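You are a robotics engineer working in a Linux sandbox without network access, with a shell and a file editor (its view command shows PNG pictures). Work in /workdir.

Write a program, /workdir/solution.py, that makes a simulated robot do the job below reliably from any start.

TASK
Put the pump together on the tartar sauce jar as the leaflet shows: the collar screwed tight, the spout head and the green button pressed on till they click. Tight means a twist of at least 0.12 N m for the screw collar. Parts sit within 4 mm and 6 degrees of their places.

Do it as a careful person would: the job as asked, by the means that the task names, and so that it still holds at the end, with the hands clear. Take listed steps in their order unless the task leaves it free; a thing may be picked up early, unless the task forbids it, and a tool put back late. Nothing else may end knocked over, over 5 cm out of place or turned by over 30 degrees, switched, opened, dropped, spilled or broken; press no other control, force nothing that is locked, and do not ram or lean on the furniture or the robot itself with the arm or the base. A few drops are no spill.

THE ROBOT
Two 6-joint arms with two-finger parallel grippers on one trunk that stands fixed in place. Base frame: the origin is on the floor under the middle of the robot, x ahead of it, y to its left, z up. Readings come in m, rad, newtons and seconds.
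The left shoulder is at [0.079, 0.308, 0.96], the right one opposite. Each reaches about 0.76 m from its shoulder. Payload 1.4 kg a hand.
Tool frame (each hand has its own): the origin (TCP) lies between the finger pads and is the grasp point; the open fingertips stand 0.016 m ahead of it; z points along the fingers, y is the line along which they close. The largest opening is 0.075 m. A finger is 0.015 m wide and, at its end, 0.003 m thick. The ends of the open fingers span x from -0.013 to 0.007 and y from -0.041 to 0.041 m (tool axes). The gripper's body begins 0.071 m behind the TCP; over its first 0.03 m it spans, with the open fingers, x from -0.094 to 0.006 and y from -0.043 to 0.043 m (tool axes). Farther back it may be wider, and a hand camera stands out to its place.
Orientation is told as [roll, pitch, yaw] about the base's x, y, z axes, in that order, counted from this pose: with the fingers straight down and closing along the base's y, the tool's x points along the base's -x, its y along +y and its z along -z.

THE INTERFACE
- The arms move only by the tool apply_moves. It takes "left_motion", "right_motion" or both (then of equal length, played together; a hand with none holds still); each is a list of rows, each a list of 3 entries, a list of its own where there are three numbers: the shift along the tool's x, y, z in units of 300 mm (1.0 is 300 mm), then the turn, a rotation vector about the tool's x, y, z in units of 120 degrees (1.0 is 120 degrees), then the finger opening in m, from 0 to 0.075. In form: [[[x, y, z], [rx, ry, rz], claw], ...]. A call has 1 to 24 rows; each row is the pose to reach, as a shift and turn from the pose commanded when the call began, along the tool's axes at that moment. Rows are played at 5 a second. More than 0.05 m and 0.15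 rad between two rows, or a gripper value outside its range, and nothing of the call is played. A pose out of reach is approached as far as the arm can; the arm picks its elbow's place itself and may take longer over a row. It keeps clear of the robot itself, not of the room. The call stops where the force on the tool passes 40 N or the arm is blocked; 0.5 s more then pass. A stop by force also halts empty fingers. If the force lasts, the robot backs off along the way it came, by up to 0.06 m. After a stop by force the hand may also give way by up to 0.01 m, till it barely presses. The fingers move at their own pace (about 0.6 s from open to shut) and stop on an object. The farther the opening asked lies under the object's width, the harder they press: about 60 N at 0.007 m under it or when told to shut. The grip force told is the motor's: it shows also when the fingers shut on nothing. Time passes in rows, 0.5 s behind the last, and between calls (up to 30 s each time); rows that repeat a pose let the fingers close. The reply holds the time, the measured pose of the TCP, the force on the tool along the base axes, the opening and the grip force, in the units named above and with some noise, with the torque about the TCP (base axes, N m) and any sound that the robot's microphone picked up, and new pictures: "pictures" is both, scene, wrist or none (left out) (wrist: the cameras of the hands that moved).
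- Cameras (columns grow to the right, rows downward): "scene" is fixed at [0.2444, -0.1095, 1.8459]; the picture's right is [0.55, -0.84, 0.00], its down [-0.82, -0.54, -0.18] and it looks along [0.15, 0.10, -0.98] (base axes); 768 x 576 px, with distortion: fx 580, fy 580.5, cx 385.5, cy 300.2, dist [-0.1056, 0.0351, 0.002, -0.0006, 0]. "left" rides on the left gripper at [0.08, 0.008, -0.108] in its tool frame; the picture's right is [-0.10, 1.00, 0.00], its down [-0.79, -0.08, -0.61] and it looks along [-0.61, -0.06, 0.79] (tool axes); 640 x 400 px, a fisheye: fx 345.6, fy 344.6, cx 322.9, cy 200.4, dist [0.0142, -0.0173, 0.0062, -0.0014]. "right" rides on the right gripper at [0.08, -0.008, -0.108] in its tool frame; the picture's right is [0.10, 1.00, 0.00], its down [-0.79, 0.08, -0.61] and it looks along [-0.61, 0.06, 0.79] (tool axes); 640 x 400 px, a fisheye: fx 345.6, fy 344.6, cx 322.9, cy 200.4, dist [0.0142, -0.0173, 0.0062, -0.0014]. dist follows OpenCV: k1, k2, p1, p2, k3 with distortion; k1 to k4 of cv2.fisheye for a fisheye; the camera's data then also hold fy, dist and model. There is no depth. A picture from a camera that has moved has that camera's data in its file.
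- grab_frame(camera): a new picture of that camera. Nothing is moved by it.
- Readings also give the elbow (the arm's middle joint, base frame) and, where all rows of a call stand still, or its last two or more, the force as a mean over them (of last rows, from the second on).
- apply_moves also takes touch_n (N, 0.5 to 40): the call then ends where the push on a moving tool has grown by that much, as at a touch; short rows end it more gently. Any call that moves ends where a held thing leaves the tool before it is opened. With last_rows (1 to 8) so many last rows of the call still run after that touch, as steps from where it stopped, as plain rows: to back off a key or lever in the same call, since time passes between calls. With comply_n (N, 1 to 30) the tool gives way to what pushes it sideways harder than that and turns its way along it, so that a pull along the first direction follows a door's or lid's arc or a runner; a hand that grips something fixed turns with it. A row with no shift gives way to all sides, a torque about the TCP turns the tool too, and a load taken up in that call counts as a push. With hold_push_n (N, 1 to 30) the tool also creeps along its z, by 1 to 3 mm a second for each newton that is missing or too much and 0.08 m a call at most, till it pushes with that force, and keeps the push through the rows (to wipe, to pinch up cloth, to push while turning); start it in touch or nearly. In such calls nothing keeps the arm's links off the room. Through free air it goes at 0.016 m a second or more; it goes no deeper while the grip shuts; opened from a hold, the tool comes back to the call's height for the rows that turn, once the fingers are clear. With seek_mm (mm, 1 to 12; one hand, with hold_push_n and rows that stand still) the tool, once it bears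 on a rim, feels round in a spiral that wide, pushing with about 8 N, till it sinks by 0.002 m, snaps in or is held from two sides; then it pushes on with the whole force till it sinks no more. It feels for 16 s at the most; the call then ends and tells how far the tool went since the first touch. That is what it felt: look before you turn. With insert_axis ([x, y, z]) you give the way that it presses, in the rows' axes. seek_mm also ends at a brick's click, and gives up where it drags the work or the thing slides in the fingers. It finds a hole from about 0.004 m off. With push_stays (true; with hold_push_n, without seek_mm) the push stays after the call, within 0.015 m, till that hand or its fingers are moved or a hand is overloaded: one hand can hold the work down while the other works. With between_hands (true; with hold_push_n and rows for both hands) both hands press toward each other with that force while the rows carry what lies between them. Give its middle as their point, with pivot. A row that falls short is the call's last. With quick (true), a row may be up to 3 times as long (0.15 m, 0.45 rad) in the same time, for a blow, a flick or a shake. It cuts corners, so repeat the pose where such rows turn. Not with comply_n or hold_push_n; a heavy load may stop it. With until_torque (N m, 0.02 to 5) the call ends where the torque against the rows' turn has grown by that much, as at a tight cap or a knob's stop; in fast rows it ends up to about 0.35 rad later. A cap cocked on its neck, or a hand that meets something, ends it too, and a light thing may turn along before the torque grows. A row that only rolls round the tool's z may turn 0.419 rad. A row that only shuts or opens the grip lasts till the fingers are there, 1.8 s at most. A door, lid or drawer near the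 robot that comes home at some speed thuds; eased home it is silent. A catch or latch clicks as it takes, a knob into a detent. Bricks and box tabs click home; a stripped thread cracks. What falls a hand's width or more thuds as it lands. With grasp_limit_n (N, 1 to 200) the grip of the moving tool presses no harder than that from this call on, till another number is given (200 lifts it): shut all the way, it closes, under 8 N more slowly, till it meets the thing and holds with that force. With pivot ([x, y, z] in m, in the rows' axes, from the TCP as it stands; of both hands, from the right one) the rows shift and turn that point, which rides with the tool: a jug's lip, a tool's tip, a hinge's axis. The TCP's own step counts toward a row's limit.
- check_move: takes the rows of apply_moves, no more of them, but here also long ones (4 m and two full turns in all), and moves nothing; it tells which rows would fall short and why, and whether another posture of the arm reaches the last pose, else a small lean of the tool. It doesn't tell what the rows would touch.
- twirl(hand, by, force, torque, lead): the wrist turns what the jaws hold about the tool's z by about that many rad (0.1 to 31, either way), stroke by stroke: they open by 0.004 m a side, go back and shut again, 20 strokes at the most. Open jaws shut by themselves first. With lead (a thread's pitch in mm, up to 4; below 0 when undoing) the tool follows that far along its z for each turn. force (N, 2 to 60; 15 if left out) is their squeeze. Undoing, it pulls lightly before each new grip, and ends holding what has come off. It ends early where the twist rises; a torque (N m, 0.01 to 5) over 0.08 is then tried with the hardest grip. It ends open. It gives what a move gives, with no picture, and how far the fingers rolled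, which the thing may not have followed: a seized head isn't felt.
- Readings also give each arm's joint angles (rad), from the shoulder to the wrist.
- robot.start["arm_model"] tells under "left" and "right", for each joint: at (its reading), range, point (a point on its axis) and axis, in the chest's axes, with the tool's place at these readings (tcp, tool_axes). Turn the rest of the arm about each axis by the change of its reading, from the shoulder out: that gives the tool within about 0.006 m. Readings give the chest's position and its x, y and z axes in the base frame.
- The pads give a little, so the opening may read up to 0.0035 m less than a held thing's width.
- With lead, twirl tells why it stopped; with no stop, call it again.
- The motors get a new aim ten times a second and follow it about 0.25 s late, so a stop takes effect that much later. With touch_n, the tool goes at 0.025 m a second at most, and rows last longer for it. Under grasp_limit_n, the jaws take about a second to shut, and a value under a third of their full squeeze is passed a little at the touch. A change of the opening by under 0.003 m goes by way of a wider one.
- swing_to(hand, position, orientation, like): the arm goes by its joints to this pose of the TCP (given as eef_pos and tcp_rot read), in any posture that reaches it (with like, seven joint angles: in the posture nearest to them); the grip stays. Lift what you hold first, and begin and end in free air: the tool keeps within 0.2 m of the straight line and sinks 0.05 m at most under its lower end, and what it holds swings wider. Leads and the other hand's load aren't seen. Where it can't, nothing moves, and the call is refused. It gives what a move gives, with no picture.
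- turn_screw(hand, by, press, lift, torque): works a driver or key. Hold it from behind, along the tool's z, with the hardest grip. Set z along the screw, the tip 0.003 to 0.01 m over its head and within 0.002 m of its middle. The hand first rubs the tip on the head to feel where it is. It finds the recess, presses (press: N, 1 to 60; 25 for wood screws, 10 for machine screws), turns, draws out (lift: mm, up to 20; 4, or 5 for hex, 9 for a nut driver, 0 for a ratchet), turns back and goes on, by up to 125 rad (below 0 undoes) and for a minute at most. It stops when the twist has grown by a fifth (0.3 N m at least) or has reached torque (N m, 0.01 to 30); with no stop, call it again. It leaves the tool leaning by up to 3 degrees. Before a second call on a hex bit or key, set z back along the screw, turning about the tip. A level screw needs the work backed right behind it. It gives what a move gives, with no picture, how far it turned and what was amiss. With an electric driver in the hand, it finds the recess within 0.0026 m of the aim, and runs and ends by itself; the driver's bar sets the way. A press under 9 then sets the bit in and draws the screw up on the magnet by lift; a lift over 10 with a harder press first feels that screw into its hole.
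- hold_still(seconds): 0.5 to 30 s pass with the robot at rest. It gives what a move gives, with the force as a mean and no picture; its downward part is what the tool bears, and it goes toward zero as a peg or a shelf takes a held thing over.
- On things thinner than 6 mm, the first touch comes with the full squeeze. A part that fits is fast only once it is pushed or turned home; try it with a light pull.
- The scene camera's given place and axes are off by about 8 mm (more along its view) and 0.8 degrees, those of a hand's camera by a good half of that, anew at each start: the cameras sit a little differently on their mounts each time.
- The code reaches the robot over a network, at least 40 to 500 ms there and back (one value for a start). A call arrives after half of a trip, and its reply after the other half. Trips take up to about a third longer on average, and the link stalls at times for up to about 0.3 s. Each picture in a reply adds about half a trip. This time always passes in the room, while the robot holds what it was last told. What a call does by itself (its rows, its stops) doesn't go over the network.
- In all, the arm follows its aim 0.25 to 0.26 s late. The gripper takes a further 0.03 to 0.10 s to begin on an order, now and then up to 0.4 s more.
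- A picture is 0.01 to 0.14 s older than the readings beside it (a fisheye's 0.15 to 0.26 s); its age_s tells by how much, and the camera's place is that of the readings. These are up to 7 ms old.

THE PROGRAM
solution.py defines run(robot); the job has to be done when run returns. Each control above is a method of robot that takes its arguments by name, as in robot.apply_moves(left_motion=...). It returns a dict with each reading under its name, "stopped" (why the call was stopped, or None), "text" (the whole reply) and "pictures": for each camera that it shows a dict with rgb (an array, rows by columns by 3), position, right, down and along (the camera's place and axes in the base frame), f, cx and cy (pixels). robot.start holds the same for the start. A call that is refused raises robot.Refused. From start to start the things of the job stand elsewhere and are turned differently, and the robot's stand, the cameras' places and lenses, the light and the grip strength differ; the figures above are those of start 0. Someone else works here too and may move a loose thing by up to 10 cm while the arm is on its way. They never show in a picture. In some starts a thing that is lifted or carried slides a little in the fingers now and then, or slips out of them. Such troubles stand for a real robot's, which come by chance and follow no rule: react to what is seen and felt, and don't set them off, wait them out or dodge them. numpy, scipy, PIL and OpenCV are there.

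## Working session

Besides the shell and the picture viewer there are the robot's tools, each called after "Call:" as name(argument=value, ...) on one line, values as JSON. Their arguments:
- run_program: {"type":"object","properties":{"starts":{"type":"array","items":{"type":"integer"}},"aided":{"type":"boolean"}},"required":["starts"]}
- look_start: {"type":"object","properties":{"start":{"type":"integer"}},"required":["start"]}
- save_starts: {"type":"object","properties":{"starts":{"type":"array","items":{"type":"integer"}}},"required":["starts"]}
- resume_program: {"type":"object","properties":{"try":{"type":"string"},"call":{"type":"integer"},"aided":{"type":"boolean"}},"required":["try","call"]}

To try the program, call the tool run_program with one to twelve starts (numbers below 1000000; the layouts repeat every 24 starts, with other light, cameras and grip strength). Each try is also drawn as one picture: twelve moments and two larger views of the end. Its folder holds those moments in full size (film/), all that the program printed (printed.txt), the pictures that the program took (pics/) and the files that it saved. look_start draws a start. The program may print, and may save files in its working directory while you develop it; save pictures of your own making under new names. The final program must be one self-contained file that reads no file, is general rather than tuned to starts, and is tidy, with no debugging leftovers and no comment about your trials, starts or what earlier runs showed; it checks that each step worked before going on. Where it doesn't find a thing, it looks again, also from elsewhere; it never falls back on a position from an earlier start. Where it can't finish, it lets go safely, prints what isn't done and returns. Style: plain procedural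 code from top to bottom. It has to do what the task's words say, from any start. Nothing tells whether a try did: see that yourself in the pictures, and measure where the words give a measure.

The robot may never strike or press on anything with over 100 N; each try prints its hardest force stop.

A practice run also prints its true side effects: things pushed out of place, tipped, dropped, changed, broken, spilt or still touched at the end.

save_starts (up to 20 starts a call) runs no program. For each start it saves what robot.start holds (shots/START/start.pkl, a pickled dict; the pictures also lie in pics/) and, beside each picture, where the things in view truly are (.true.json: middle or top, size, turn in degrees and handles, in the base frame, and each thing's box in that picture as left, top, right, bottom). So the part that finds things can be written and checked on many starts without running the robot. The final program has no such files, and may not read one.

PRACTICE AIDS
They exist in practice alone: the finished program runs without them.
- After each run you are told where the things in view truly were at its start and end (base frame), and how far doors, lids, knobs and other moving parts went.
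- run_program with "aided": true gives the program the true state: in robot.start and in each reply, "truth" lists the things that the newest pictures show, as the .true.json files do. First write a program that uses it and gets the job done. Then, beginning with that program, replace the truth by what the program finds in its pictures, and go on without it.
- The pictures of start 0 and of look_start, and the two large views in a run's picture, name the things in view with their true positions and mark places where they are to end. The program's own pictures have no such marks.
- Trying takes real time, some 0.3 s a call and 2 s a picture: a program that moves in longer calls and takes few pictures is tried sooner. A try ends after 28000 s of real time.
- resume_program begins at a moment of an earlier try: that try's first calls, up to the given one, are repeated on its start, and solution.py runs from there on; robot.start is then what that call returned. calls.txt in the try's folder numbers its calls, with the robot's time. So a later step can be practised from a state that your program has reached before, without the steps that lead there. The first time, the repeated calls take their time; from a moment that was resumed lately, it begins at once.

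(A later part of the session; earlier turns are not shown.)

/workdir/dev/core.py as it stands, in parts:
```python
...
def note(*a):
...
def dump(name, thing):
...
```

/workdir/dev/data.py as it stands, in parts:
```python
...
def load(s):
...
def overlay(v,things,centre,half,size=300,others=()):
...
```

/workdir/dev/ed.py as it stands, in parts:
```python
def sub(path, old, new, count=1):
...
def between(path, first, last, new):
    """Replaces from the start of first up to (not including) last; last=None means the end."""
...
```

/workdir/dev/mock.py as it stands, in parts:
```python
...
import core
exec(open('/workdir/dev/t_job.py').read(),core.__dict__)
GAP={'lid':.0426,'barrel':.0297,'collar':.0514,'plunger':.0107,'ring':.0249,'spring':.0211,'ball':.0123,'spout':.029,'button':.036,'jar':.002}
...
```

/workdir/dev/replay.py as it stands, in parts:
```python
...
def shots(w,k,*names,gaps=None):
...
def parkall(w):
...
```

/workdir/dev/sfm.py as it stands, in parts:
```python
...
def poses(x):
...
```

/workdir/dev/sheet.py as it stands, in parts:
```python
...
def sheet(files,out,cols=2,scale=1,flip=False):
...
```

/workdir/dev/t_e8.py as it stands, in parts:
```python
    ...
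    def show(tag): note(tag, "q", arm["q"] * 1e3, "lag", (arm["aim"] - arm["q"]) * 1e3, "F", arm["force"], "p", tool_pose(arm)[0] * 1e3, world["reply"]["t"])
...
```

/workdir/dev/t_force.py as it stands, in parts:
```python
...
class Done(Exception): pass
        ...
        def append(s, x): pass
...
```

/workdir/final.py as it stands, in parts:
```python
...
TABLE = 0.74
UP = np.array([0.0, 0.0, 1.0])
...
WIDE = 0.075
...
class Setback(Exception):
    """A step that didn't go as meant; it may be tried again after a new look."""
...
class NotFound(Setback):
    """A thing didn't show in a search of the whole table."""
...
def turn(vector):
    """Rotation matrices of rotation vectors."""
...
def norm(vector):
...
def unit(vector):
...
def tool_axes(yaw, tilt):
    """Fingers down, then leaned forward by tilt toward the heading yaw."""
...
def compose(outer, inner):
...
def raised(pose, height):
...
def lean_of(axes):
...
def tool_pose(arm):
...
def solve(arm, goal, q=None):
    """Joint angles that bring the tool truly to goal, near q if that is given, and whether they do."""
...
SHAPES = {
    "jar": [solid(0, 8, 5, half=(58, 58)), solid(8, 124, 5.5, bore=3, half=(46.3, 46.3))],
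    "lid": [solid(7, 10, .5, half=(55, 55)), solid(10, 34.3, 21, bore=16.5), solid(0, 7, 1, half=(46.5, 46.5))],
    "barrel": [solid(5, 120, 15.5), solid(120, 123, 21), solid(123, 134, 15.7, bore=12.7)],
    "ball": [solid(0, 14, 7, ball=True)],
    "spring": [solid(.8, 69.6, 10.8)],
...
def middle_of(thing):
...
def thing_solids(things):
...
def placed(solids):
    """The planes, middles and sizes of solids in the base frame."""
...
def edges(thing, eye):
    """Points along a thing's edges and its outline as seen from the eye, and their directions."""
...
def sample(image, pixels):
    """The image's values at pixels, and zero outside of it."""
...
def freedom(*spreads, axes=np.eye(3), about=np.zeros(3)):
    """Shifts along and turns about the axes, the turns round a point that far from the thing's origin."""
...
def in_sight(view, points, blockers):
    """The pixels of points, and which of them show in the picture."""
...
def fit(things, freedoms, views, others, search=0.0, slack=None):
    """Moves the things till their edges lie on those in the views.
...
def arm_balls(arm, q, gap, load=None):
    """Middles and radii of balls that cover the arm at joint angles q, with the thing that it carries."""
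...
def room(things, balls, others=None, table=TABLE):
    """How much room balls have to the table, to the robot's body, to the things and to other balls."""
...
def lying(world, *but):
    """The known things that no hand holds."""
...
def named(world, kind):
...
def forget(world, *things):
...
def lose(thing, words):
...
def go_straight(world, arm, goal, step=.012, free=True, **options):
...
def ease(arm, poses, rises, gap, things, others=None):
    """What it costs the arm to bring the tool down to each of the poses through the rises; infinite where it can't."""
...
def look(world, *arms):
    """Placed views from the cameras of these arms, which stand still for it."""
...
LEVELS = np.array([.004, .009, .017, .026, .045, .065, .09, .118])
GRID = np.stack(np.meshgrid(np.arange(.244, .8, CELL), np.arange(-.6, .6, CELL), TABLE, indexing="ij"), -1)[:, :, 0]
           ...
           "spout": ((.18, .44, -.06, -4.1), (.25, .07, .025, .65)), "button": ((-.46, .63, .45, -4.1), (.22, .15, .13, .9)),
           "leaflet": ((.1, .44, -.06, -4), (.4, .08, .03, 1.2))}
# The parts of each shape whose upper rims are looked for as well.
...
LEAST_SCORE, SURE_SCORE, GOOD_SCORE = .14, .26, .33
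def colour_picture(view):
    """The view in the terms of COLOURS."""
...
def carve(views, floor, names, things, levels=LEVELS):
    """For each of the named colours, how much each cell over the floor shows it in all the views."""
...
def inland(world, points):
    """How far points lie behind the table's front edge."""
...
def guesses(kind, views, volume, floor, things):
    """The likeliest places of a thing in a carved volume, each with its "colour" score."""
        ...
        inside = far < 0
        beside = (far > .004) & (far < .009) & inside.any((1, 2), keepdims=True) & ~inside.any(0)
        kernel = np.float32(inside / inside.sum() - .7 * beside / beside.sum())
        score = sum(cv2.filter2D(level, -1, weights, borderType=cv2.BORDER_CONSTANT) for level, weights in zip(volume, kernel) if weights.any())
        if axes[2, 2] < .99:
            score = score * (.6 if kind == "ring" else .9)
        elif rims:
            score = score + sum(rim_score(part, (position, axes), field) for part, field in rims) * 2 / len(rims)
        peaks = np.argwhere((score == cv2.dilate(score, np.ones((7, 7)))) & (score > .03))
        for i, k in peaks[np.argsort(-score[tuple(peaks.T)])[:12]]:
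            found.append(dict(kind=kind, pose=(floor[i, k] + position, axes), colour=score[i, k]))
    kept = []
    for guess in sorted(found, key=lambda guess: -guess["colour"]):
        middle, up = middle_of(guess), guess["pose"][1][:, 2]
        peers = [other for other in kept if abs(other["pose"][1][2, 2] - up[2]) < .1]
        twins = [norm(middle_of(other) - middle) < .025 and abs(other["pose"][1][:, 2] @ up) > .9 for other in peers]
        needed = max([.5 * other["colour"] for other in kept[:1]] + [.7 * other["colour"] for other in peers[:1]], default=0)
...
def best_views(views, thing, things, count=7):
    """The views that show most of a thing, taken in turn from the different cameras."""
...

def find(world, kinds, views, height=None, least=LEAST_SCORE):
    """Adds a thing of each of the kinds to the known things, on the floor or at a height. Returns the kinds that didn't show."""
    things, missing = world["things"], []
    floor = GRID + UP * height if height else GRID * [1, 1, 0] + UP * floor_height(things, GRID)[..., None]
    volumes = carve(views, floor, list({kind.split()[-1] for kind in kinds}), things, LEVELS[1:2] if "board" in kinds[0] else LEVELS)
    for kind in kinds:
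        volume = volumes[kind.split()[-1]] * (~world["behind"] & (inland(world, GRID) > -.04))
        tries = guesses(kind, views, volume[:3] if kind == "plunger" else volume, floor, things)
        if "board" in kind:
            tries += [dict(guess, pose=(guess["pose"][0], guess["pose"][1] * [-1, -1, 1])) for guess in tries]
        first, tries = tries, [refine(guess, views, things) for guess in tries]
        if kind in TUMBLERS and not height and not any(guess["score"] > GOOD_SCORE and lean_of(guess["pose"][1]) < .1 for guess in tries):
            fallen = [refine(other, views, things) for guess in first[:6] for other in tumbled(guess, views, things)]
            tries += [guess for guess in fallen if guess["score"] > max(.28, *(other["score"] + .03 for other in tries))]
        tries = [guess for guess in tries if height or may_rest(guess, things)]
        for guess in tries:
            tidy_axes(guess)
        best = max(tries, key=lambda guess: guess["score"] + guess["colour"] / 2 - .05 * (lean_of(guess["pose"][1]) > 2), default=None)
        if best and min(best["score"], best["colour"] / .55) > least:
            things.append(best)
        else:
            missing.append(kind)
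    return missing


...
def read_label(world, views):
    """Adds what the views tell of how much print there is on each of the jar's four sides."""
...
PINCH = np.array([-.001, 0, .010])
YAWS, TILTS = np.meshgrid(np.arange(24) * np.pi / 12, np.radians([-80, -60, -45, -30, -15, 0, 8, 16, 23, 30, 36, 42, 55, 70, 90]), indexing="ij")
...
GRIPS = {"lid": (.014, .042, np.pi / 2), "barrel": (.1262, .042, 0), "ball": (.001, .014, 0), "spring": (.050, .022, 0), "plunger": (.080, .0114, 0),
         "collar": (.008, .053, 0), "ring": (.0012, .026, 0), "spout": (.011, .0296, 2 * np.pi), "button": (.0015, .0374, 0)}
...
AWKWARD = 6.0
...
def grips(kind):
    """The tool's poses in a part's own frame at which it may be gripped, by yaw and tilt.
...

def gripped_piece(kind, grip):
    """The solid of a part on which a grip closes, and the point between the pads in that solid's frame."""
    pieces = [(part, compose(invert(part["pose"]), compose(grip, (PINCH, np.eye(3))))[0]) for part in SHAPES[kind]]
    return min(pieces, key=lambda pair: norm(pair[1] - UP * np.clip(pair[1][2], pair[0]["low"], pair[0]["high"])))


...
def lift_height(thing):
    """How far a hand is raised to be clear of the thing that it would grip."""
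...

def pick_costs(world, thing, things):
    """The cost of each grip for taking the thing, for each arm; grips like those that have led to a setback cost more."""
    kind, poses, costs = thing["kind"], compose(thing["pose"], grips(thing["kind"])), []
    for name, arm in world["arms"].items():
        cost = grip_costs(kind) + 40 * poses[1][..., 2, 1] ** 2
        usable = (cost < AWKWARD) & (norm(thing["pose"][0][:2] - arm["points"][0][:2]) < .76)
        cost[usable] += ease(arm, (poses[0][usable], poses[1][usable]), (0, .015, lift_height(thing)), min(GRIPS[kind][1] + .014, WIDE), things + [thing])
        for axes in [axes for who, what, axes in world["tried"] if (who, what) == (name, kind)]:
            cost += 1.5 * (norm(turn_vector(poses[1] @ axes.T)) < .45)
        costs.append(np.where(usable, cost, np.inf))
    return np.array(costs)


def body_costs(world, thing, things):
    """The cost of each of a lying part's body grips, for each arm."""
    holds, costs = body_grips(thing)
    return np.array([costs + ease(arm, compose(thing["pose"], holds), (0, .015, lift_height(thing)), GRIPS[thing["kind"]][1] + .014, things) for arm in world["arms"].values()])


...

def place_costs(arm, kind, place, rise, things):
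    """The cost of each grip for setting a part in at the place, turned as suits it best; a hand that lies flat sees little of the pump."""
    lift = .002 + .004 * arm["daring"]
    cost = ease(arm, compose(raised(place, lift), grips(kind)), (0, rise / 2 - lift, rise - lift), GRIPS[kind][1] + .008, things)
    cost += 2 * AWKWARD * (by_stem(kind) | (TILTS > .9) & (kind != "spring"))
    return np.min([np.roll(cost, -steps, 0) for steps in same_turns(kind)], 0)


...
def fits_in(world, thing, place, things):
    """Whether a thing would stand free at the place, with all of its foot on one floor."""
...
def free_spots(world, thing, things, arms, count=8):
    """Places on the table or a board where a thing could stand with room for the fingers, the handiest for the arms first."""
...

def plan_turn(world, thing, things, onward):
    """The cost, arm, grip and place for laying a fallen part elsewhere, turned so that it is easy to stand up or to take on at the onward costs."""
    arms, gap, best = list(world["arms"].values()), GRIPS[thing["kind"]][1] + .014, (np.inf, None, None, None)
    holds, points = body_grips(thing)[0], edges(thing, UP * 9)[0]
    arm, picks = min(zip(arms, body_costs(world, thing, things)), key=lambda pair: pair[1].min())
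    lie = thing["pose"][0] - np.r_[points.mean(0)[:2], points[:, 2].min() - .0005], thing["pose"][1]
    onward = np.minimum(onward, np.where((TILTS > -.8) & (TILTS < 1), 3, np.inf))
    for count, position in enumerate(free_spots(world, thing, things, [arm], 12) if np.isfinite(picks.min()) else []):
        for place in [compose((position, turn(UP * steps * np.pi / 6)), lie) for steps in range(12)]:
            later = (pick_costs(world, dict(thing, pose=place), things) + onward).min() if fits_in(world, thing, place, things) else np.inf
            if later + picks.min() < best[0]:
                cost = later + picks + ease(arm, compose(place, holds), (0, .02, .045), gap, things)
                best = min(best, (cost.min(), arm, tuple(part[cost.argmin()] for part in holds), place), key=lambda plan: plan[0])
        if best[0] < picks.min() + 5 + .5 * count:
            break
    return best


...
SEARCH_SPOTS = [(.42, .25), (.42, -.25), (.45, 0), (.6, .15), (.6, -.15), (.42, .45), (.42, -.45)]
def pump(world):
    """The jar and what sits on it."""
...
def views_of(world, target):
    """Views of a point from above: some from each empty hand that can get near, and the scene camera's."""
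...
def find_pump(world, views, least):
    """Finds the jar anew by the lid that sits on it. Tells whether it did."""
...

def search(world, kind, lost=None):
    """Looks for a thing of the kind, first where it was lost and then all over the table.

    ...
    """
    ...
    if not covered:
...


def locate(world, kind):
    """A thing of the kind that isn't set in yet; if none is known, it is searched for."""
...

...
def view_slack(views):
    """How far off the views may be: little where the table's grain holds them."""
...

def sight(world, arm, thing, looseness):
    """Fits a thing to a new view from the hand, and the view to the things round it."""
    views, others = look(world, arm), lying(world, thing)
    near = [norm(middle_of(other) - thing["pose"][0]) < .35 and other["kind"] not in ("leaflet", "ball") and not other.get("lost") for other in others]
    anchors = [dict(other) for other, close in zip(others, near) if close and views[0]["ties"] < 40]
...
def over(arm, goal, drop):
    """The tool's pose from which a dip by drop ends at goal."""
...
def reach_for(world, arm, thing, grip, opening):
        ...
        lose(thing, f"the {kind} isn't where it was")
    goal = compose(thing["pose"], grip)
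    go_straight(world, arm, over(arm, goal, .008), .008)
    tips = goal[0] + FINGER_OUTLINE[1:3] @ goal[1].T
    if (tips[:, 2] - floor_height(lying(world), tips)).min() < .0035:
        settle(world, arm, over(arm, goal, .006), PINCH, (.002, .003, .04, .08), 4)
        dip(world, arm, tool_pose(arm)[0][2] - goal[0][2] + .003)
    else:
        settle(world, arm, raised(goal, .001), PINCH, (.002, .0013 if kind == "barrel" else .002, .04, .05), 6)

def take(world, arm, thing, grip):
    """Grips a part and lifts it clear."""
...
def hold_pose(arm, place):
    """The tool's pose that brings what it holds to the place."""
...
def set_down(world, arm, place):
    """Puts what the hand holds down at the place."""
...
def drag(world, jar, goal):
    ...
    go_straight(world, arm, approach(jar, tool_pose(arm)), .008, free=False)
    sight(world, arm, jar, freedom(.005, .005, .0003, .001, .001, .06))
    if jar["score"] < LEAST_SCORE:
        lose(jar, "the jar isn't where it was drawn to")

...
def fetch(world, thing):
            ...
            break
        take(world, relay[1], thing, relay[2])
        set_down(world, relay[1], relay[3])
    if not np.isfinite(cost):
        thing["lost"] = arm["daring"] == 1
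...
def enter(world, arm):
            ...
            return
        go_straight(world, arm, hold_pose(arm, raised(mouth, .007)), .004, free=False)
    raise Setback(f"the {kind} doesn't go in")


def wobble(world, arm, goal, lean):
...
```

View /workdir/pics/a.png

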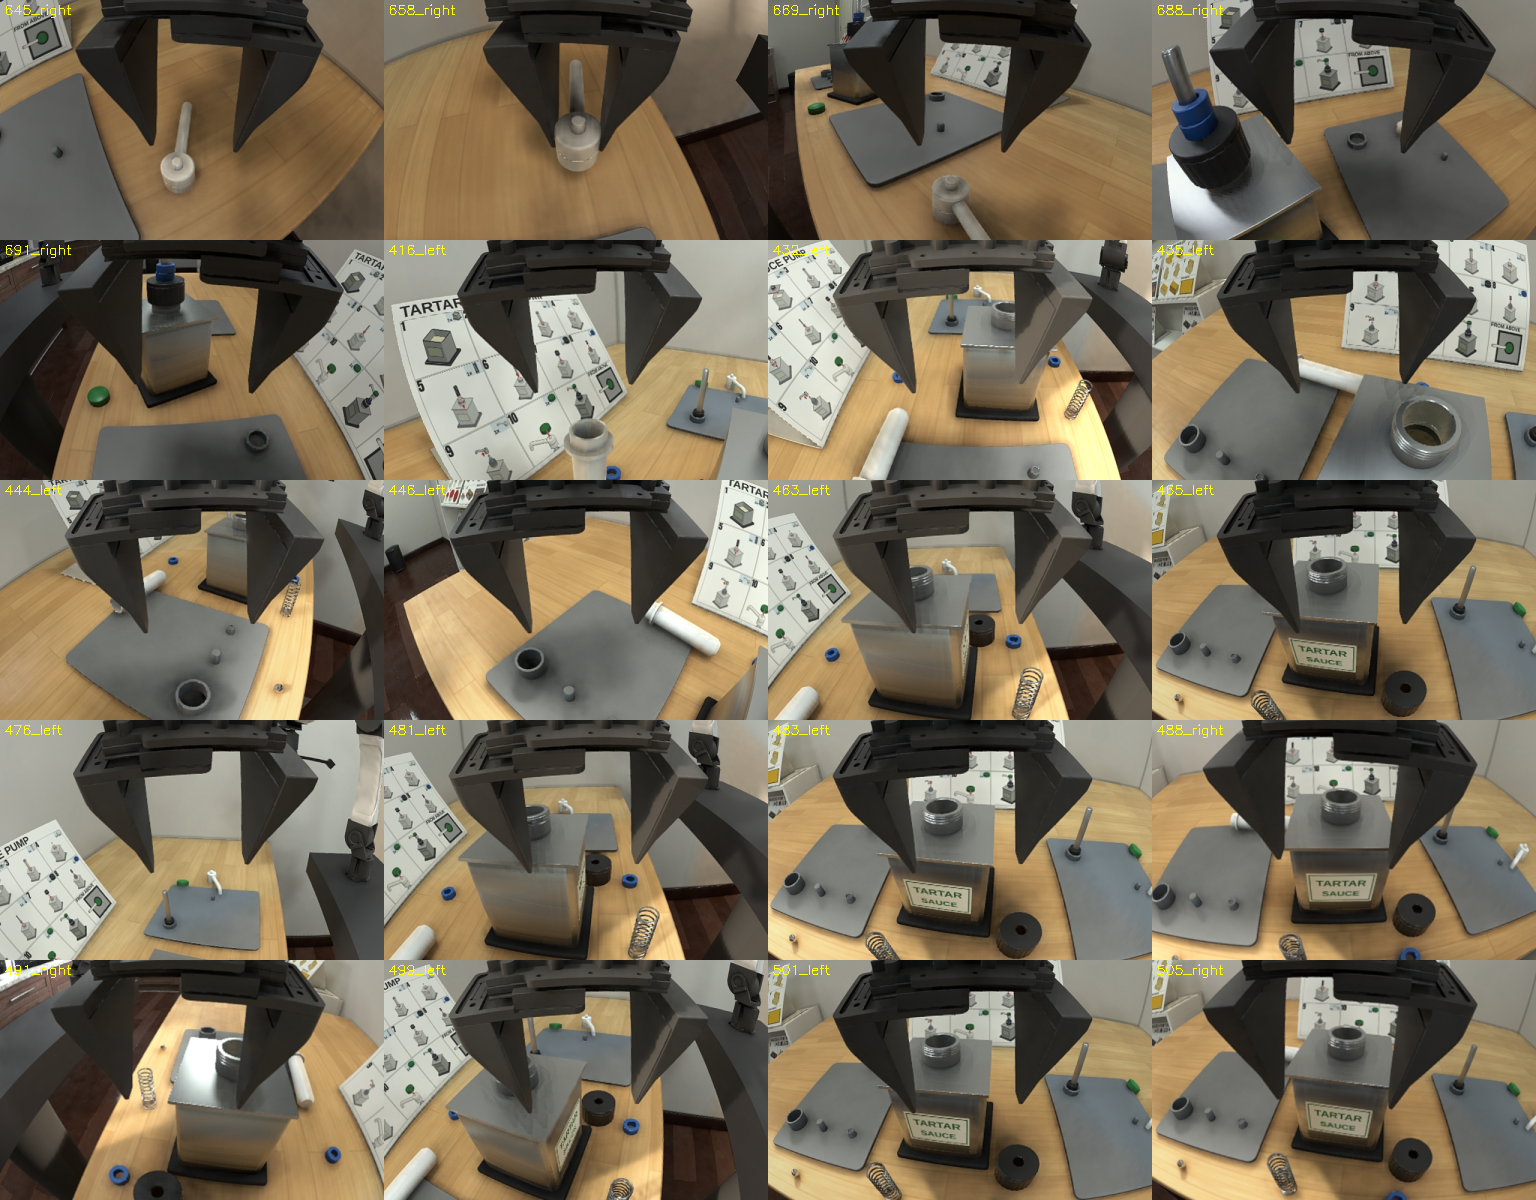

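```bash
cd /workdir; cat > /tmp/e.py <<'E'
import sys; sys.path.insert(0,'/workdir/dev')
from ed import *
between('55_search.py','def search(world','def locate(','''def close_score(thing, views, things):
    """How well a thing fits the hands' views that show it best; from above alone, other things may pass for it."""
    guess, views = dict(thing, score=0.0), best_views([view for view in views if view["name"] != "scene"], thing, things, 3)
    if views:
        fit([guess], [freedom(.001, .001, .001, 0, 0, 0)], views, things, 0, view_slack(views := [dict(view) for view in views]))
    return guess["score"]


def search(world, kind, lost=None):
    """Looks for a thing of the kind, first where it was lost and then all over the table.

    What shows only from afar or in doubt is looked at again from near by. The longer it looks, the less sure it has to be.
    """
    views, checked, covered = [], [], kind == "jar" and len(pump(world)) > 1
    spots = ([lost["pose"][0][:2]] if lost else []) + SEARCH_SPOTS * 2
    if not covered:
        forget(world, lost)
    for least in np.linspace(SURE_SCORE, LEAST_SCORE, len(SEARCH_SPOTS) + 4):
        place = spots.pop(0)
        views = views[-9:-1] + views_of(world, np.r_[place, TABLE + (.17 if kind == "jar" else .05)])
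        if covered and find_pump(world, views, least):
            read_label(world, views)
            return lost
        if not covered and not find(world, [kind], views, least=least, apart_from=checked):
            thing = world["things"].pop()
            thing["score"], off = min(thing["score"], 1.3 * close_score(thing, views, world["things"])), norm(middle_of(thing)[:2] - place)
            note("CANDIDATE", kind, thing["score"], off)  #DBG
            if off < (.11 if thing["score"] > least else .04):
                checked.append(thing)
            else:
                spots.insert(0, middle_of(thing)[:2])
        if any(thing["score"] > least for thing in checked):
            world["things"].append(max(checked, key=lambda thing: thing["score"]))
            if any(thing["kind"] == "jar" for thing in world["things"]):
                read_label(world, views)
            return world["things"][-1]
    raise NotFound(f"the {kind} can't be found")


''')
sub('55_search.py','''    guess, views = dict(thing, score=0.0), best_views([view for view in views if view["name"] != "scene"], thing, things, 3)
    if views:
        fit([guess], [freedom(.001, .001, .001, 0, 0, 0)], views, things, 0, view_slack(views := [dict(view) for view in views]))
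''','''    guess, views = dict(thing, score=0.0), best_views([dict(view) for view in views if view["name"] != "scene"], thing, things, 3)
    if views:
        fit([guess], [freedom(.001, .001, .001, 0, 0, 0)], views, things, slack=view_slack(views))
''')
sub('45_find.py','''def find(world, kinds, views, height=None, least=LEAST_SCORE):
    """Adds a thing of each of the kinds to the known things, on the floor or at a height. Returns the kinds that didn't show."""
    things, missing = world["things"], []
''','''def find(world, kinds, views, height=None, least=LEAST_SCORE, apart_from=()):
    """Adds a thing of each of the kinds to the known things, on the floor or at a height. Returns the kinds that didn't show."""
    things, missing, area = world["things"], [], ~world["behind"] & (inland(world, GRID) > -.04) & (GRID[..., 0] < .77)
    for other in apart_from:
        area &= norm((GRID - middle_of(other))[..., :2]) > SHAPES[other["kind"]][0]["size"] + .02
''')
sub('45_find.py','''        volume = volumes[kind.split()[-1]] * (~world["behind"] & (inland(world, GRID) > -.04))
''','''        # The long parts can't stay on the lid.
        volume = volumes[kind.split()[-1]] * (area & ((floor[..., 2] < TABLE + .1) | (kind not in ("barrel", "plunger"))))
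''')
# jar after the drag
sub('60_act.py','''def sight(world, arm, thing, looseness):
    """Fits a thing to a new view from the hand, and the view to the things round it."""
    views, others = look(world, arm), lying(world, thing)
''','''def sight(world, arm, thing, looseness, shifts=()):
    """Fits a thing to a new view from the hand, and the view to the things round it. The thing may have made any of the shifts."""
    views, others = look(world, arm), lying(world, thing)
    tries = [dict(thing, pose=(thing["pose"][0] + shift, thing["pose"][1])) for shift in shifts]
    for guess in tries:
        fit([guess], [looseness], views, others, .008)
    thing["pose"] = max(tries, key=lambda guess: guess["score"], default=thing)["pose"]
''')
sub('65_jar.py','''    sight(world, arm, jar, freedom(.005, .005, .0003, .001, .001, .06))
    if jar["score"] < LEAST_SCORE:
''','''    # The wall may have slid along between the pads.
    across = unit(tool_pose(arm)[1][:, 1] * [1, 1, 0])
    slides = [np.cross(UP, across) * along + across * aside for along in np.linspace(-.036, .036, 13) for aside in (-.003, .003)]
    sight(world, arm, jar, freedom(.005, .005, .0003, .001, .001, .06), slides)
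    if jar["score"] < SURE_SCORE:
''')
sub('70_mount.py','''        go_straight(world, arm, hold_pose(arm, raised(mouth, .007)), .004, free=False)
    raise''','''        go_straight(world, arm, hold_pose(arm, raised(mouth, .007)), .004, free=False)
        if kind == "lid" and (count or named(world, "jar")["score"] < GOOD_SCORE):
            lose(named(world, "jar"), "the lid doesn't go in")
    raise''')
# margins
sub('50_plan.py','''def pick_costs(world''','''def crowding(arm, poses, gap, things):
    """How much the open hand lacks of a good margin to the things that stand round it, at each of the poses."""
    standing = [thing for thing in things if "board" not in thing["kind"]]
    return np.maximum(.01 - room(standing, arm_balls(arm, solve(arm, poses)[0], gap), table=-np.inf), 0)


def pick_costs(world''')
sub('50_plan.py','''    kind, poses, costs = thing["kind"], compose(thing["pose"], grips(thing["kind"])), []
    for name''','''    kind, poses, costs = thing["kind"], compose(thing["pose"], grips(thing["kind"])), []
    gap = min(GRIPS[kind][1] + .014, WIDE)
    for name''')
sub('50_plan.py','''(0, .015, lift_height(thing)), min(GRIPS[kind][1] + .014, WIDE), things + [thing])
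''','''(0, .015, lift_height(thing)), gap, things + [thing])
        usable &= np.isfinite(cost)
        if usable.any():
            cost[usable] += (crowding(arm, (poses[0][usable], poses[1][usable]), gap, things) / .007) ** 2
''')
sub('60_act.py','''    goal = compose(thing["pose"], grip)
    go_straight(world, arm, over(arm, goal, .008), .008)
''','''    goal = compose(thing["pose"], grip)
    if crowding(arm, goal, opening, lying(world, thing)) > max(crowding(arm, compose(before, grip), opening, lying(world, thing)), .01) + .002:
        raise Setback(f"the hand has too little room at the {kind}")
    go_straight(world, arm, over(arm, goal, .008), .008)
''')
sub('60_act.py','''(.002, .003, .04, .08), 4)
''','''(.002, .003, .04, .08), 4)
        if norm((tool_pose(arm)[0] - over(arm, goal, .006)[0])[:2]) > .006:
            raise Setback(f"the hand doesn't get to the {kind}")
''')
E
python3 /tmp/e.py; dev/build.sh dev/t_job.py; cp final.py solution.py; cd dev; cat > r5.py <<'E'
from replay import *
import time
def nt(*a): print(*[[(float(round(x,2)),float(round(y,2)),z) for x,y,z in v] if isinstance(v,list) else v for v in a])
core.note=nt
s=int(sys.argv[1]);w=pickle.load(open(f'/tmp/fallen{s}.pkl','rb'))
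L,R,S='left','right','scene'
kind={214:'barrel',210:'spout'}[s]
sets={214:[[(432,L),(435,L),(438,R),(440,R),(442,S)],[(444,L),(446,L),(450,R),(452,R),(455,S)]],210:[[(688,R),(691,R),(693,S)]]}[s]
vs=[];ims=[]
for seq in sets:
    forget(w,*[t for t in w['things'] if t['kind']==kind]);vs=vs[-9:-1]
    for k,n in seq: parkall(w);vs+=shots(w,k,n,gaps=[.075])
    parkall(w)
    if s==214:
        for v in vs[-5:]:
            P=np.array([.57,.146,.765])+np.linspace(-.04,.04,9)[:,None]*[0,1,0];px,ok=in_sight(v,P,placed(thing_solids(w['things'])+v['solids']))
            if ok.any(): print(v['name'],np.median(sample(colour_picture(v),px[ok]),0),np.median(sample(v['rgb'],px[ok]),0))
    if find(w,[kind],vs): continue
    t=named(w,kind);print(t['pose'],t['score'],'close',close_score(t,vs,lying(w,t)))
    ims+=[overlay(v,[t],middle_of(t),90 if v['name']!=S else 50,300) for v in vs[-5:]]
sheet(ims,f'/tmp/k{s}.png',5)
pickle.dump(w,open(f'/tmp/fallenB{s}.pkl','wb'))
things=lying(w,t)
print('picks',pick_costs(w,t,things).min((1,2)),'body',body_costs(w,t,things).min(1))
E
(timeout 200 python3 r5.py 210 > /tmp/o1 2>&1 & timeout 200 python3 r5.py 214 >/tmp/o2 2>&1; wait); cat /tmp/o1 /tmp/o2 | sed 's/\(\.[0-9][0-9][0-9]\)[0-9]*/\1/g' | cut -c1-700; python3 sheet.py 1 1 0 /tmp/k210.png /tmp/k214.png
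```

```text
find spout [(0.189, 0.28, 1), (0.170, 0.22, 10), (0.170, 0.07, 0), (0.140, 0.1, 0), (0.189, 0.32, 157), (0.189, 0.31, 26), (0.140, 0.32, 75), (0.140, 0.31, 110)] [ 526.04 -239.3   757.43]
(array([ 0.53, -0.24,  0.76]), array([[-0.25, -0.86, -0.44],
       [ 0.95, -0.3 ,  0.06],
       [-0.18, -0.4 ,  0.9 ]])) 0.313 close 0.0
picks [ inf 3.51] body [ inf 0.16]
left [ 0.29  0.54 -0.08 -5.27] [206.5 211.  197.5]
left [ 0.39  0.58 -0.07 -5.4 ] [209. 215. 210.]
right [ 0.32  0.6  -0.07 -5.49] [216. 222. 215.]
right [ 0.32  0.51 -0.06 -4.79] [204.5 203.  191.5]
scene [ 0.44  0.51 -0.07 -4.33] [214. 211. 202.]
find barrel [(0.509, 0.22, 0), (0.439, 0.17, 0), (0.439, 0.2, 0), (0.389, 0.22, 6), (0.509, 0.3, 163)] [ 388.33   -2.02 1005.93]
(array([ 0.39, -0.  ,  1.01]), array([[-0.93, -0.24,  0.29],
       [-0.23,  0.97,  0.07],
       [-0.29,  0.  , -0.96]])) 0.300 close 0.210
left [ 0.35  0.57 -0.06 -5.14] [193. 200. 193.]
left [ 0.44  0.61 -0.07 -5.4 ] [242. 250. 243.]
right [ 0.31  0.61 -0.07 -5.42] [193. 199. 191.]
right [ 0.33  0.59 -0.07 -5.25] [203. 209. 202.]
scene [ 0.44  0.51 -0.07 -4.3 ] [213. 211. 202.]
find barrel [(0.5, 0.19, 0), (0.439, 0.21, 0), (0.389, 0.21, 5)] [390.26  -2.97 867.98]
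(array([ 0.39, -0.  ,  0.87]), array([[ 0.97, -0.23,  0.  ],
       [ 0.23,  0.97,  0.  ],
       [ 0.  ,  0.  ,  1.  ]])) 0.187 close 0.097
picks [0.44 0.42] body [inf inf]
```

```bash
cd /workdir; cat > /tmp/e.py <<'E'
import sys; sys.path.insert(0,'/workdir/dev')
from ed import *
sub('45_find.py','''           "leaflet": ((.1, .44, -.06, -4), (.4, .08, .03, 1.2))}''','''           "leaflet": ((.1, .44, -.06, -4), (.4, .08, .03, 1.2)), "lying barrel": ((.25, .5, -.065, -5.1), (.18, .09, .025, .5))}''')
sub('45_find.py','''& (score > .03))''','''& (score > .03) & volume.any(0))''')
sub('45_find.py','''    volumes = carve(views, floor, list({kind.split()[-1] for kind in kinds}), things, LEVELS[1:2] if "board" in kinds[0] else LEVELS)
''','''    colours = list({kind.split()[-1] for kind in kinds}) + ["lying barrel"] * ("barrel" in kinds)
    volumes = carve(views, floor, colours, things, LEVELS[1:2] if "board" in kinds[0] else LEVELS)
''')
sub('45_find.py','''        volume = volumes[kind.split()[-1]] * (area & ((floor[..., 2] < TABLE + .1) | (kind not in ("barrel", "plunger"))))
        tries = guesses(kind, views, volume[:3] if kind == "plunger" else volume, floor, things)
''','''        where, volume = area & ((floor[..., 2] < TABLE + .1) | (kind not in ("barrel", "plunger"))), volumes[kind.split()[-1]]
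        tries = guesses(kind, views, where * (volume[:3] if kind == "plunger" else volume), floor, things)
        if kind == "barrel":
            tries += [guess for guess in guesses(kind, views, where * volumes["lying barrel"], floor, things) if lean_of(guess["pose"][1]) > 1]
''')
sub('45_find.py','''        first, tries = tries, [refine''','''        first, tries = sorted(tries, key=lambda guess: -guess["colour"]), [refine''')
sub('50_plan.py','''def gripped_piece(''','''def foot_grips(thing):
    """The tool's poses in an overturned part's own frame at which the fingers come down on its foot, and what speaks against each."""
    crosswise = (np.abs(np.sin(YAWS)) > .9) & (np.abs(TILTS) < 1.1)
    axes, tilt = tool_axes(YAWS[crosswise], TILTS[crosswise]), TILTS[crosswise]
    pinch = np.outer(.006 * np.cos(tilt) + .007 * np.abs(np.sin(tilt)) - .013, UP)
    return compose((np.zeros(3), turn([np.pi, 0, 0])), (pinch - axes @ PINCH, axes)), tilt ** 2 + 2 * np.abs(np.cos(YAWS[crosswise]))


def overturned(thing):
    return lean_of(thing["pose"][1]) > 2.1


def gripped_piece(''')
between('50_plan.py','def body_costs(','def place_costs(','''def hold_costs(world, thing, things, holds):
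    """The cost of each of a fallen part's grips, as body_grips or foot_grips give them, for each arm."""
    (poses, costs), gap = holds(thing), GRIPS[thing["kind"]][1] + .014
    things = things + [thing] * (holds is foot_grips)
    return np.array([costs + ease(arm, compose(thing["pose"], poses), (0, .015, lift_height(thing)), gap, things) for arm in world["arms"].values()])


def take_cost(world, thing, things):
    """The least that it costs to take the thing in any way."""
    cost = pick_costs(world, thing, things).min()
    return min(cost, hold_costs(world, thing, things, body_grips).min() + 2 * AWKWARD) if cost > 2 * AWKWARD and lean_of(thing["pose"][1]) > 1 else cost


''')
between('50_plan.py','def plan_turn(',None,'''def plan_lay(world, thing, things, onward, holds, axes):
    """The cost, arm, grip and place for laying a fallen part elsewhere by one of the holds, with those axes turned
    about the vertical so that it is easy to tip over, to stand up or to take on at the onward costs."""
    gap, best = GRIPS[thing["kind"]][1] + .014, (np.inf, None, None, None)
    poses, points = holds(thing)[0], edges(dict(thing, pose=(np.zeros(3), axes)), UP * 9)[0]
    arm, picks = min(zip(world["arms"].values(), hold_costs(world, thing, things, holds)), key=lambda pair: pair[1].min())
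    lie = -np.r_[points.mean(0)[:2], points[:, 2].min() - .0005], axes
    onward = np.minimum(onward, np.where((TILTS > -.8) & (TILTS < 1), 3, np.inf))
    for count, position in enumerate(free_spots(world, thing, things, [arm], 12) if np.isfinite(picks.min()) else []):
        for place in [compose((position, turn(UP * steps * np.pi / 6)), lie) for steps in range(12)]:
            cost, laid = picks + (ease(arm, compose(place, poses), (0, .02, .045), gap, things) if fits_in(world, thing, place, things) else np.inf), dict(thing, pose=place)
            if cost.min() < best[0]:
                cost += hold_costs(world, laid, things, foot_grips).min() if overturned(laid) else (pick_costs(world, laid, things) + onward).min()
                best = min(best, (cost.min(), arm, tuple(part[cost.argmin()] for part in poses), place), key=lambda plan: plan[0])
        if best[0] < picks.min() + 5 + .5 * count:
            break
    note("TURN", thing["kind"], holds.__name__, picks.min(), best[0], best[3] and best[3][0])  #DBG
    return best


def plan_turn(world, thing, things, onward):
    """The plan for tipping an overturned part so far that it sinks onto its side, or else for laying a fallen part down turned round."""
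    tips = [plan_lay(world, thing, things, onward, foot_grips, turn([lean, 0, 0])) for lean in (-1.85, 1.85) if overturned(thing)]
    tips = [plan for plan in tips if np.isfinite(plan[0])]
    return min(tips, key=lambda plan: plan[0]) if tips else plan_lay(world, thing, things, onward, body_grips, thing["pose"][1])


''')
sub('50_plan.py','''                cost += hold_costs(world, laid, things, foot_grips).min() if overturned(laid) else (pick_costs(world, laid, things) + onward).min()
''','''                if overturned(laid):
                    cost += hold_costs(world, laid, things, foot_grips).min()
                elif holds is body_grips:
                    cost += (pick_costs(world, laid, things) + onward).min()
''')
sub('70_mount.py','''        take(world, relay[1], thing, relay[2])
        set_down(world, relay[1], relay[3])
''','''        tipping = overturned(thing) and not overturned(dict(pose=relay[3]))
        take(world, relay[1], thing, relay[2])
        set_down(world, relay[1], relay[3])
        if tipping:
            lose(thing, f"the {kind} had to be tipped onto its side")
''')
sub('45_find.py','''.05 * (lean_of(guess["pose"][1]) > 2)''','''.05 * overturned(guess)''')
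E
python3 /tmp/e.py; dev/build.sh dev/t_job.py; cp final.py solution.py; cd dev; sed -i 's/body_costs(w,t,things)/hold_costs(w,t,things,body_grips)/' r5.py; timeout 200 python3 r5.py 214 2>&1 | sed 's/\(\.[0-9][0-9][0-9]\)[0-9]*/\1/g' | grep -v "^left\|^right\|^scene" | cut -c1-700; cat mock.py; cat mc.py
```

```text
find barrel [(0.439, 0.17, 0), (0.439, 0.2, 0), (0.389, 0.22, 6), (0.340, 0.1, 0), (0.230, 0.26, 93), (0.360, 0.42, 87)] [564.63  76.67 762.17]
(array([0.56, 0.08, 0.76]), array([[ 0.  , -1.  ,  0.08],
       [ 0.06,  0.08,  1.  ],
       [-1.  ,  0.  ,  0.06]])) 0.422 close 0.435
find barrel [(0.439, 0.21, 0), (0.389, 0.21, 5), (0.340, 0.09, 0), (0.310, 0.24, 5), (0.230, 0.25, 94), (0.409, 0.41, 87)] [564.23  75.82 762.28]
(array([0.56, 0.08, 0.76]), array([[ 0.  , -1.  ,  0.09],
       [ 0.05,  0.09,  0.99],
       [-1.  ,  0.  ,  0.05]])) 0.407 close 0.428
picks [ 5. inf] body [1.6  2.78]
import sys,time,os,traceback
os.environ["OMP_NUM_THREADS"]=os.environ["OPENBLAS_NUM_THREADS"]="1"
from data import *
import core
exec(open('/workdir/dev/t_job.py').read(),core.__dict__)
GAP={'lid':.0426,'barrel':.0297,'collar':.0514,'plunger':.0107,'ring':.0249,'spring':.0211,'ball':.0123,'spout':.029,'button':.036,'jar':.002}
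class Mock:
    Refused=KeyError
    def __init__(s,w):
        s.w=w;s.q={n:a['q'].copy() for n,a in w['arms'].items()};s.aim={n:a['aim'].copy() for n,a in w['arms'].items()};s.gap={n:WIDE for n in s.q};s.t=0;s.n=0;s.pics=0;s.rng=np.random.default_rng(0);s.twist=0;s.shut={}
    def reply(s,stopped=None,text=''):
        r=dict(t=s.t,stopped=stopped,text=text,pictures={})
        for n,a in s.w['arms'].items():
            p,R=chain(a,s.q[n])[0]
            r.update({n+'_eef_pos':p,n+'_tcp_rot':Rotation.from_matrix(R@FINGERS_DOWN).as_euler('xyz'),n+'_joint angles':np.insert(s.q[n],2,0),n+'_gripper_width':s.gap[n],n+'_force':np.zeros(3),n+'_ft_torque':np.array([0,0,.5*(s.twist>5)]),n+'_gripper_force':0})
        return r
    def apply_moves(s,**k):
        s.n+=1;stopped=None;text=''
        for n,a in s.w['arms'].items():
            rows=k.get(n+'_motion')
            if not rows: continue
            assert len(rows)<=24
            base=chain(a,s.aim[n])[0];last=base
            for sh,tu,op in rows:
                P=compose(base,(np.array(sh)*.3,turn(np.array(tu)*np.radians(120))));e=pose_error(P,last);last=P
                assert norm(e[:3])<=.05 and norm(e[3:])<=.15 and 0<=op<=WIDE,(e,op)
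                s.aim[n]=angles_for(a,P,s.aim[n])[0]
                s.q[n]=np.clip(s.q[n],s.aim[n]-FRICTION_LAG[1],s.aim[n]-FRICTION_LAG[0])
                if k.get('until_torque'):
                    s.twist+=.1
                    if s.twist>5: stopped='torque';s.aim[n]=s.q[n].copy();break
            if op==0:
                p=compose(true_pose(a,s.q[n]),(PINCH,np.eye(3)))[0]
                if not s.shut.get(n):
                    T=[t for t in s.w['things'] if t['kind'] in GAP]
                    t=a['held'] or (min(T,key=lambda t:distance([t],p)+ (0.004 if t.get('seated') and t['kind']!='collar' else 0)) if T else None)
                    s.gap[n]=GAP[t['kind']] if t and (a['held'] or distance([t],p)<.005) else 0
            else: s.gap[n]=op
            s.shut[n]=op==0
            if a['held'] and a['held']['kind'] in('spout','button') and s.hard: text='heard: click'
        if 'grasp_limit_n' in k: s.hard=k['grasp_limit_n']>50
        s.t+=.2*len(rows if rows else k.get('left_motion'))+.9
        return s.reply(stopped,text)
    hard=False
    def swing_to(s,hand,like,**k):
        s.aim[hand]=np.array(like)[JOINTS];s.q[hand]=s.aim[hand].copy();s.n+=1;s.t+=2
        return s.reply()
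def run_layout(L,verbose):
    w,views,T=true_world(L);things,_,behind=pickle.load(open('/workdir/dev/found/%d.pkl'%L,'rb'))
    for t in things: t.pop('print',None)
    w['elbow room']=0.;w['flaws']=[];w['troubles']=(core.Setback,);w['front']=find_front(w['marks']);w['shots']=[];w['things']=things;w['behind']=behind;log=[]
    core.note=(lambda *a:print(*[round(float(x),4) if isinstance(x,(float,np.floating)) else x for x in a])) if verbose else lambda *a:log.append(a)
    for n,a in w['arms'].items():
        x,y,z,yaw,tilt,lean,_=LOOKOUTS[-1 if a['side']>0 else 0]
        a['q']=a['aim']=solve(a,(np.array([x,y*a['side'],z]),tool_axes(yaw*a['side'],tilt)))[0];a['held']=None;a['astray']=False;a['opening']=WIDE;a['lag']=FRICTION_LAG.copy()
    m=w['robot']=Mock(w);take_readings(w,m.reply())
    REAL['read_label'](w,views)
    jar=named(w,'jar');tj=[t for t in T if t['kind']=='jar'][0];k=int(round(wrap(yaw_of(tj['pose'][1])-yaw_of(jar['pose'][1]))/np.pi*2))%4
    def look(world,*arms):
        m.pics+=len(arms);m.t+=1.1
        return [dict(name=a['name'],pose=compose(tool_pose(a),a['camera']),ties=50) for a in arms]
    def fit(things,*a,**k):
        for t in things: t.update(score=.3,seen=100)
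    def read_label(world,views):
        jar=named(world,'jar')
        for side,seen in enumerate(jar.setdefault('print',[[],[],[],[]])):
            nrm=-(jar['pose'][1]@turn(UP*side*np.pi/2))[:,1]
            for v in views:
                line=v['pose'][0]-spot(jar['pose'],.06)-nrm*.053
                if unit(line)@nrm*345/norm(line)>400: seen.append(.04 if side==k else .01)
    def locate(world,kind):
        t=[t for t in world['things'] if t['kind']==kind and not t.get('seated')][0];t['lost']=False;return t
    core.look,core.fit,core.read_label,core.locate=look,fit,read_label,locate;core.look_down=lambda w:{}
    t0=time.process_time();ok='OK'
    try:
        core.persist(w,core.bring_jar)
        for i,kind in enumerate(core.PARTS):
            core.persist(w,core.mount,kind,core.PARTS[:i+1].count(kind))
            if kind=='collar': core.persist(w,core.tighten)
        core.stand_back(w)
    except core.Setback as e: ok='FAIL %s'%e
    except Exception: ok='CRASH';traceback.print_exc()
    print('L',L,ok,'sim %.0f calls %d pics %d cpu %.0f'%(m.t,m.n,m.pics,time.process_time()-t0))
    print('    goal',[(np.round(a[1][:2],2).tolist(),round(float(a[5]),2),round(float(a[6]),2)) for a in log if a[0]=='jar goal'][:1],'drags',[(a[1],round(float(a[3].min()),1)) for a in log if a[0]=='DRAG'],'clear',[(a[1],round(float(a[2]),1)) for a in log if a[0]=='CLEAR'])
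    print('    ',*['%s:%s%.1f%s'%(a[1],a[3][0],a[2],'>%.1f'%a[5] if np.isfinite(a[5]) else '') for a in log if a[0]=='FETCH'])
    bad=[round(float(a[4])*1e3) for a in log if a[0]=='travel' and a[4]<-.002]
    if bad: print('     spare',bad)
    sys.stdout.flush()
REAL=dict(read_label=core.read_label)
if __name__=='__main__':
    v='-v' in sys.argv
    for L in [int(a) for a in sys.argv[1:] if a!='-v']: run_layout(L,v)
from mock import *
import mock
def setup(w,verbose):
    log=[]
    w['elbow room']=0.;w['troubles']=(core.Setback,);w['shots']=[]
    core.note=(lambda *a:(log.append(a),print(*[round(float(x),4) if isinstance(x,(float,np.floating)) else x for x in a]))) if verbose else lambda *a:log.append(a)
    m=w['robot']=Mock(w);take_readings(w,m.reply())
    def look(world,*arms):
        return [dict(name=a['name'],pose=compose(tool_pose(a),a['camera']),ties=50) for a in arms]
    def fit(things,*a,**k):
        for t in things: t.update(score=.3,seen=100)
    def locate(world,kind):
        t=[t for t in world['things'] if t['kind']==kind and not t.get('seated')][0];t['lost']=False;return t
    def search(world,kind,lost=None): lost['lost']=False;return lost
    core.look,core.fit,core.read_label,core.locate,core.search=look,fit,lambda *a:None,locate,search
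    core.look_down=lambda w:{}
    return log
def fallen(w,t,rng,upright):
    k=t['kind'];jar=named(w,'jar');others=lying(w,t)
    for _ in range(200):
        f=rng.uniform(.1,.9);p=t['pose'][0]*(1-f)+jar['pose'][0]*f+rng.normal(size=3)*.04
        lean={'barrel':1.52,'spring':np.pi/2,'plunger':1.635,'collar':np.pi/2,'ring':np.pi/2}.get(k,0)*(not upright)
        R=turn(UP*rng.uniform(0,7))@(turn([0,-.1,0])@turn([rng.choice([-1,1])*1.62,0,0]) if k=='spout' and not upright else turn([0,lean,0]))
        g=dict(t,pose=(p-R@SHAPES[k][0]['middle'],R));P=edges(g,UP*9)[0];fl=floor_height(others,P)
        g['pose']=raised(g['pose'],fl.max()-P[:,2].min()+.0005);P=edges(g,UP*9)[0]
        if k=='ball': g['pose']=np.r_[p[:2],fl.max()],np.eye(3);P=edges(g,UP*9)[0]
        if np.ptp(fl)==0 and fl.max()<.75 and distance([o for o in others if 'board' not in o['kind']],P).min()>.001 and distance(others,P+UP*.002).min()>0 and inland(w,P).min()>0:
            t['pose']=g['pose'];tidy_axes(t);return
if __name__=='__main__':
  v='-v' in sys.argv;up='-u' in sys.argv;args=[a for a in sys.argv[1:] if a[0]!='-']
  for kind in args[0].split(','):
    before={'lid':'drawing','barrel':'the_lid_in','ball':'the_barrel_in','spring':'the_ball_in','plunger':'the_spring_in','collar':'the_plunger_in','ring':'screwing','spout':'the_ring_in','button':'the_spout_in'}[kind]
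    for n in map(int,args[1:]):
        s=60+n%12;fs=sorted(glob.glob(f'/workdir/runs/030_start{s}/cp*{before}*.pkl'))
        if not fs: continue
        w=pickle.load(open(fs[-1],'rb'));log=setup(w,v);core.label_side=lambda w:0;t=core.locate(w,kind);fallen(w,t,np.random.default_rng(n),up);p=middle_of(t)[:2].copy();ax=np.degrees(np.arctan2(*t['pose'][1][1::-1,2]))
        mock.GAP['spout']=.029
        if kind=='spout':
            tk=core.__dict__.setdefault('_take',core.take)
            def take(world,arm,thing,grip): mock.GAP['spout']=2*gripped_piece('spout',grip)[0]['radius']-.001;tk(world,arm,thing,grip)
            core.take=take
        t0=time.process_time();ok='OK';import io,contextlib
        try:
            with contextlib.redirect_stdout(sys.stdout if v else io.StringIO()): core.persist(w,core.mount,kind,1)
        except core.Setback as e: ok='FAIL'
        except Exception: ok='CRASH';traceback.print_exc()
        print(kind,n,ok,p,'ax %.0f'%ax,'jar %.0f'%(norm(p-named(w,'jar')['pose'][0][:2])*1e3),*['%s%.1f%s'%(a[3][0],a[2],'>%.1f'%a[5] if np.isfinite(a[5]) else '') for a in log if a[0]=='FETCH'],*[a[1] for a in log if a[0]=='CLEAR'],*['T%.1f/%.1f'%a[2:4] for a in log if a[0]=='TURN'][-2:],*{str(a[1])[-28:] for a in log if a[0]=='SETBACK'},'%.0fs'%(time.process_time()-t0),flush=True)
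```

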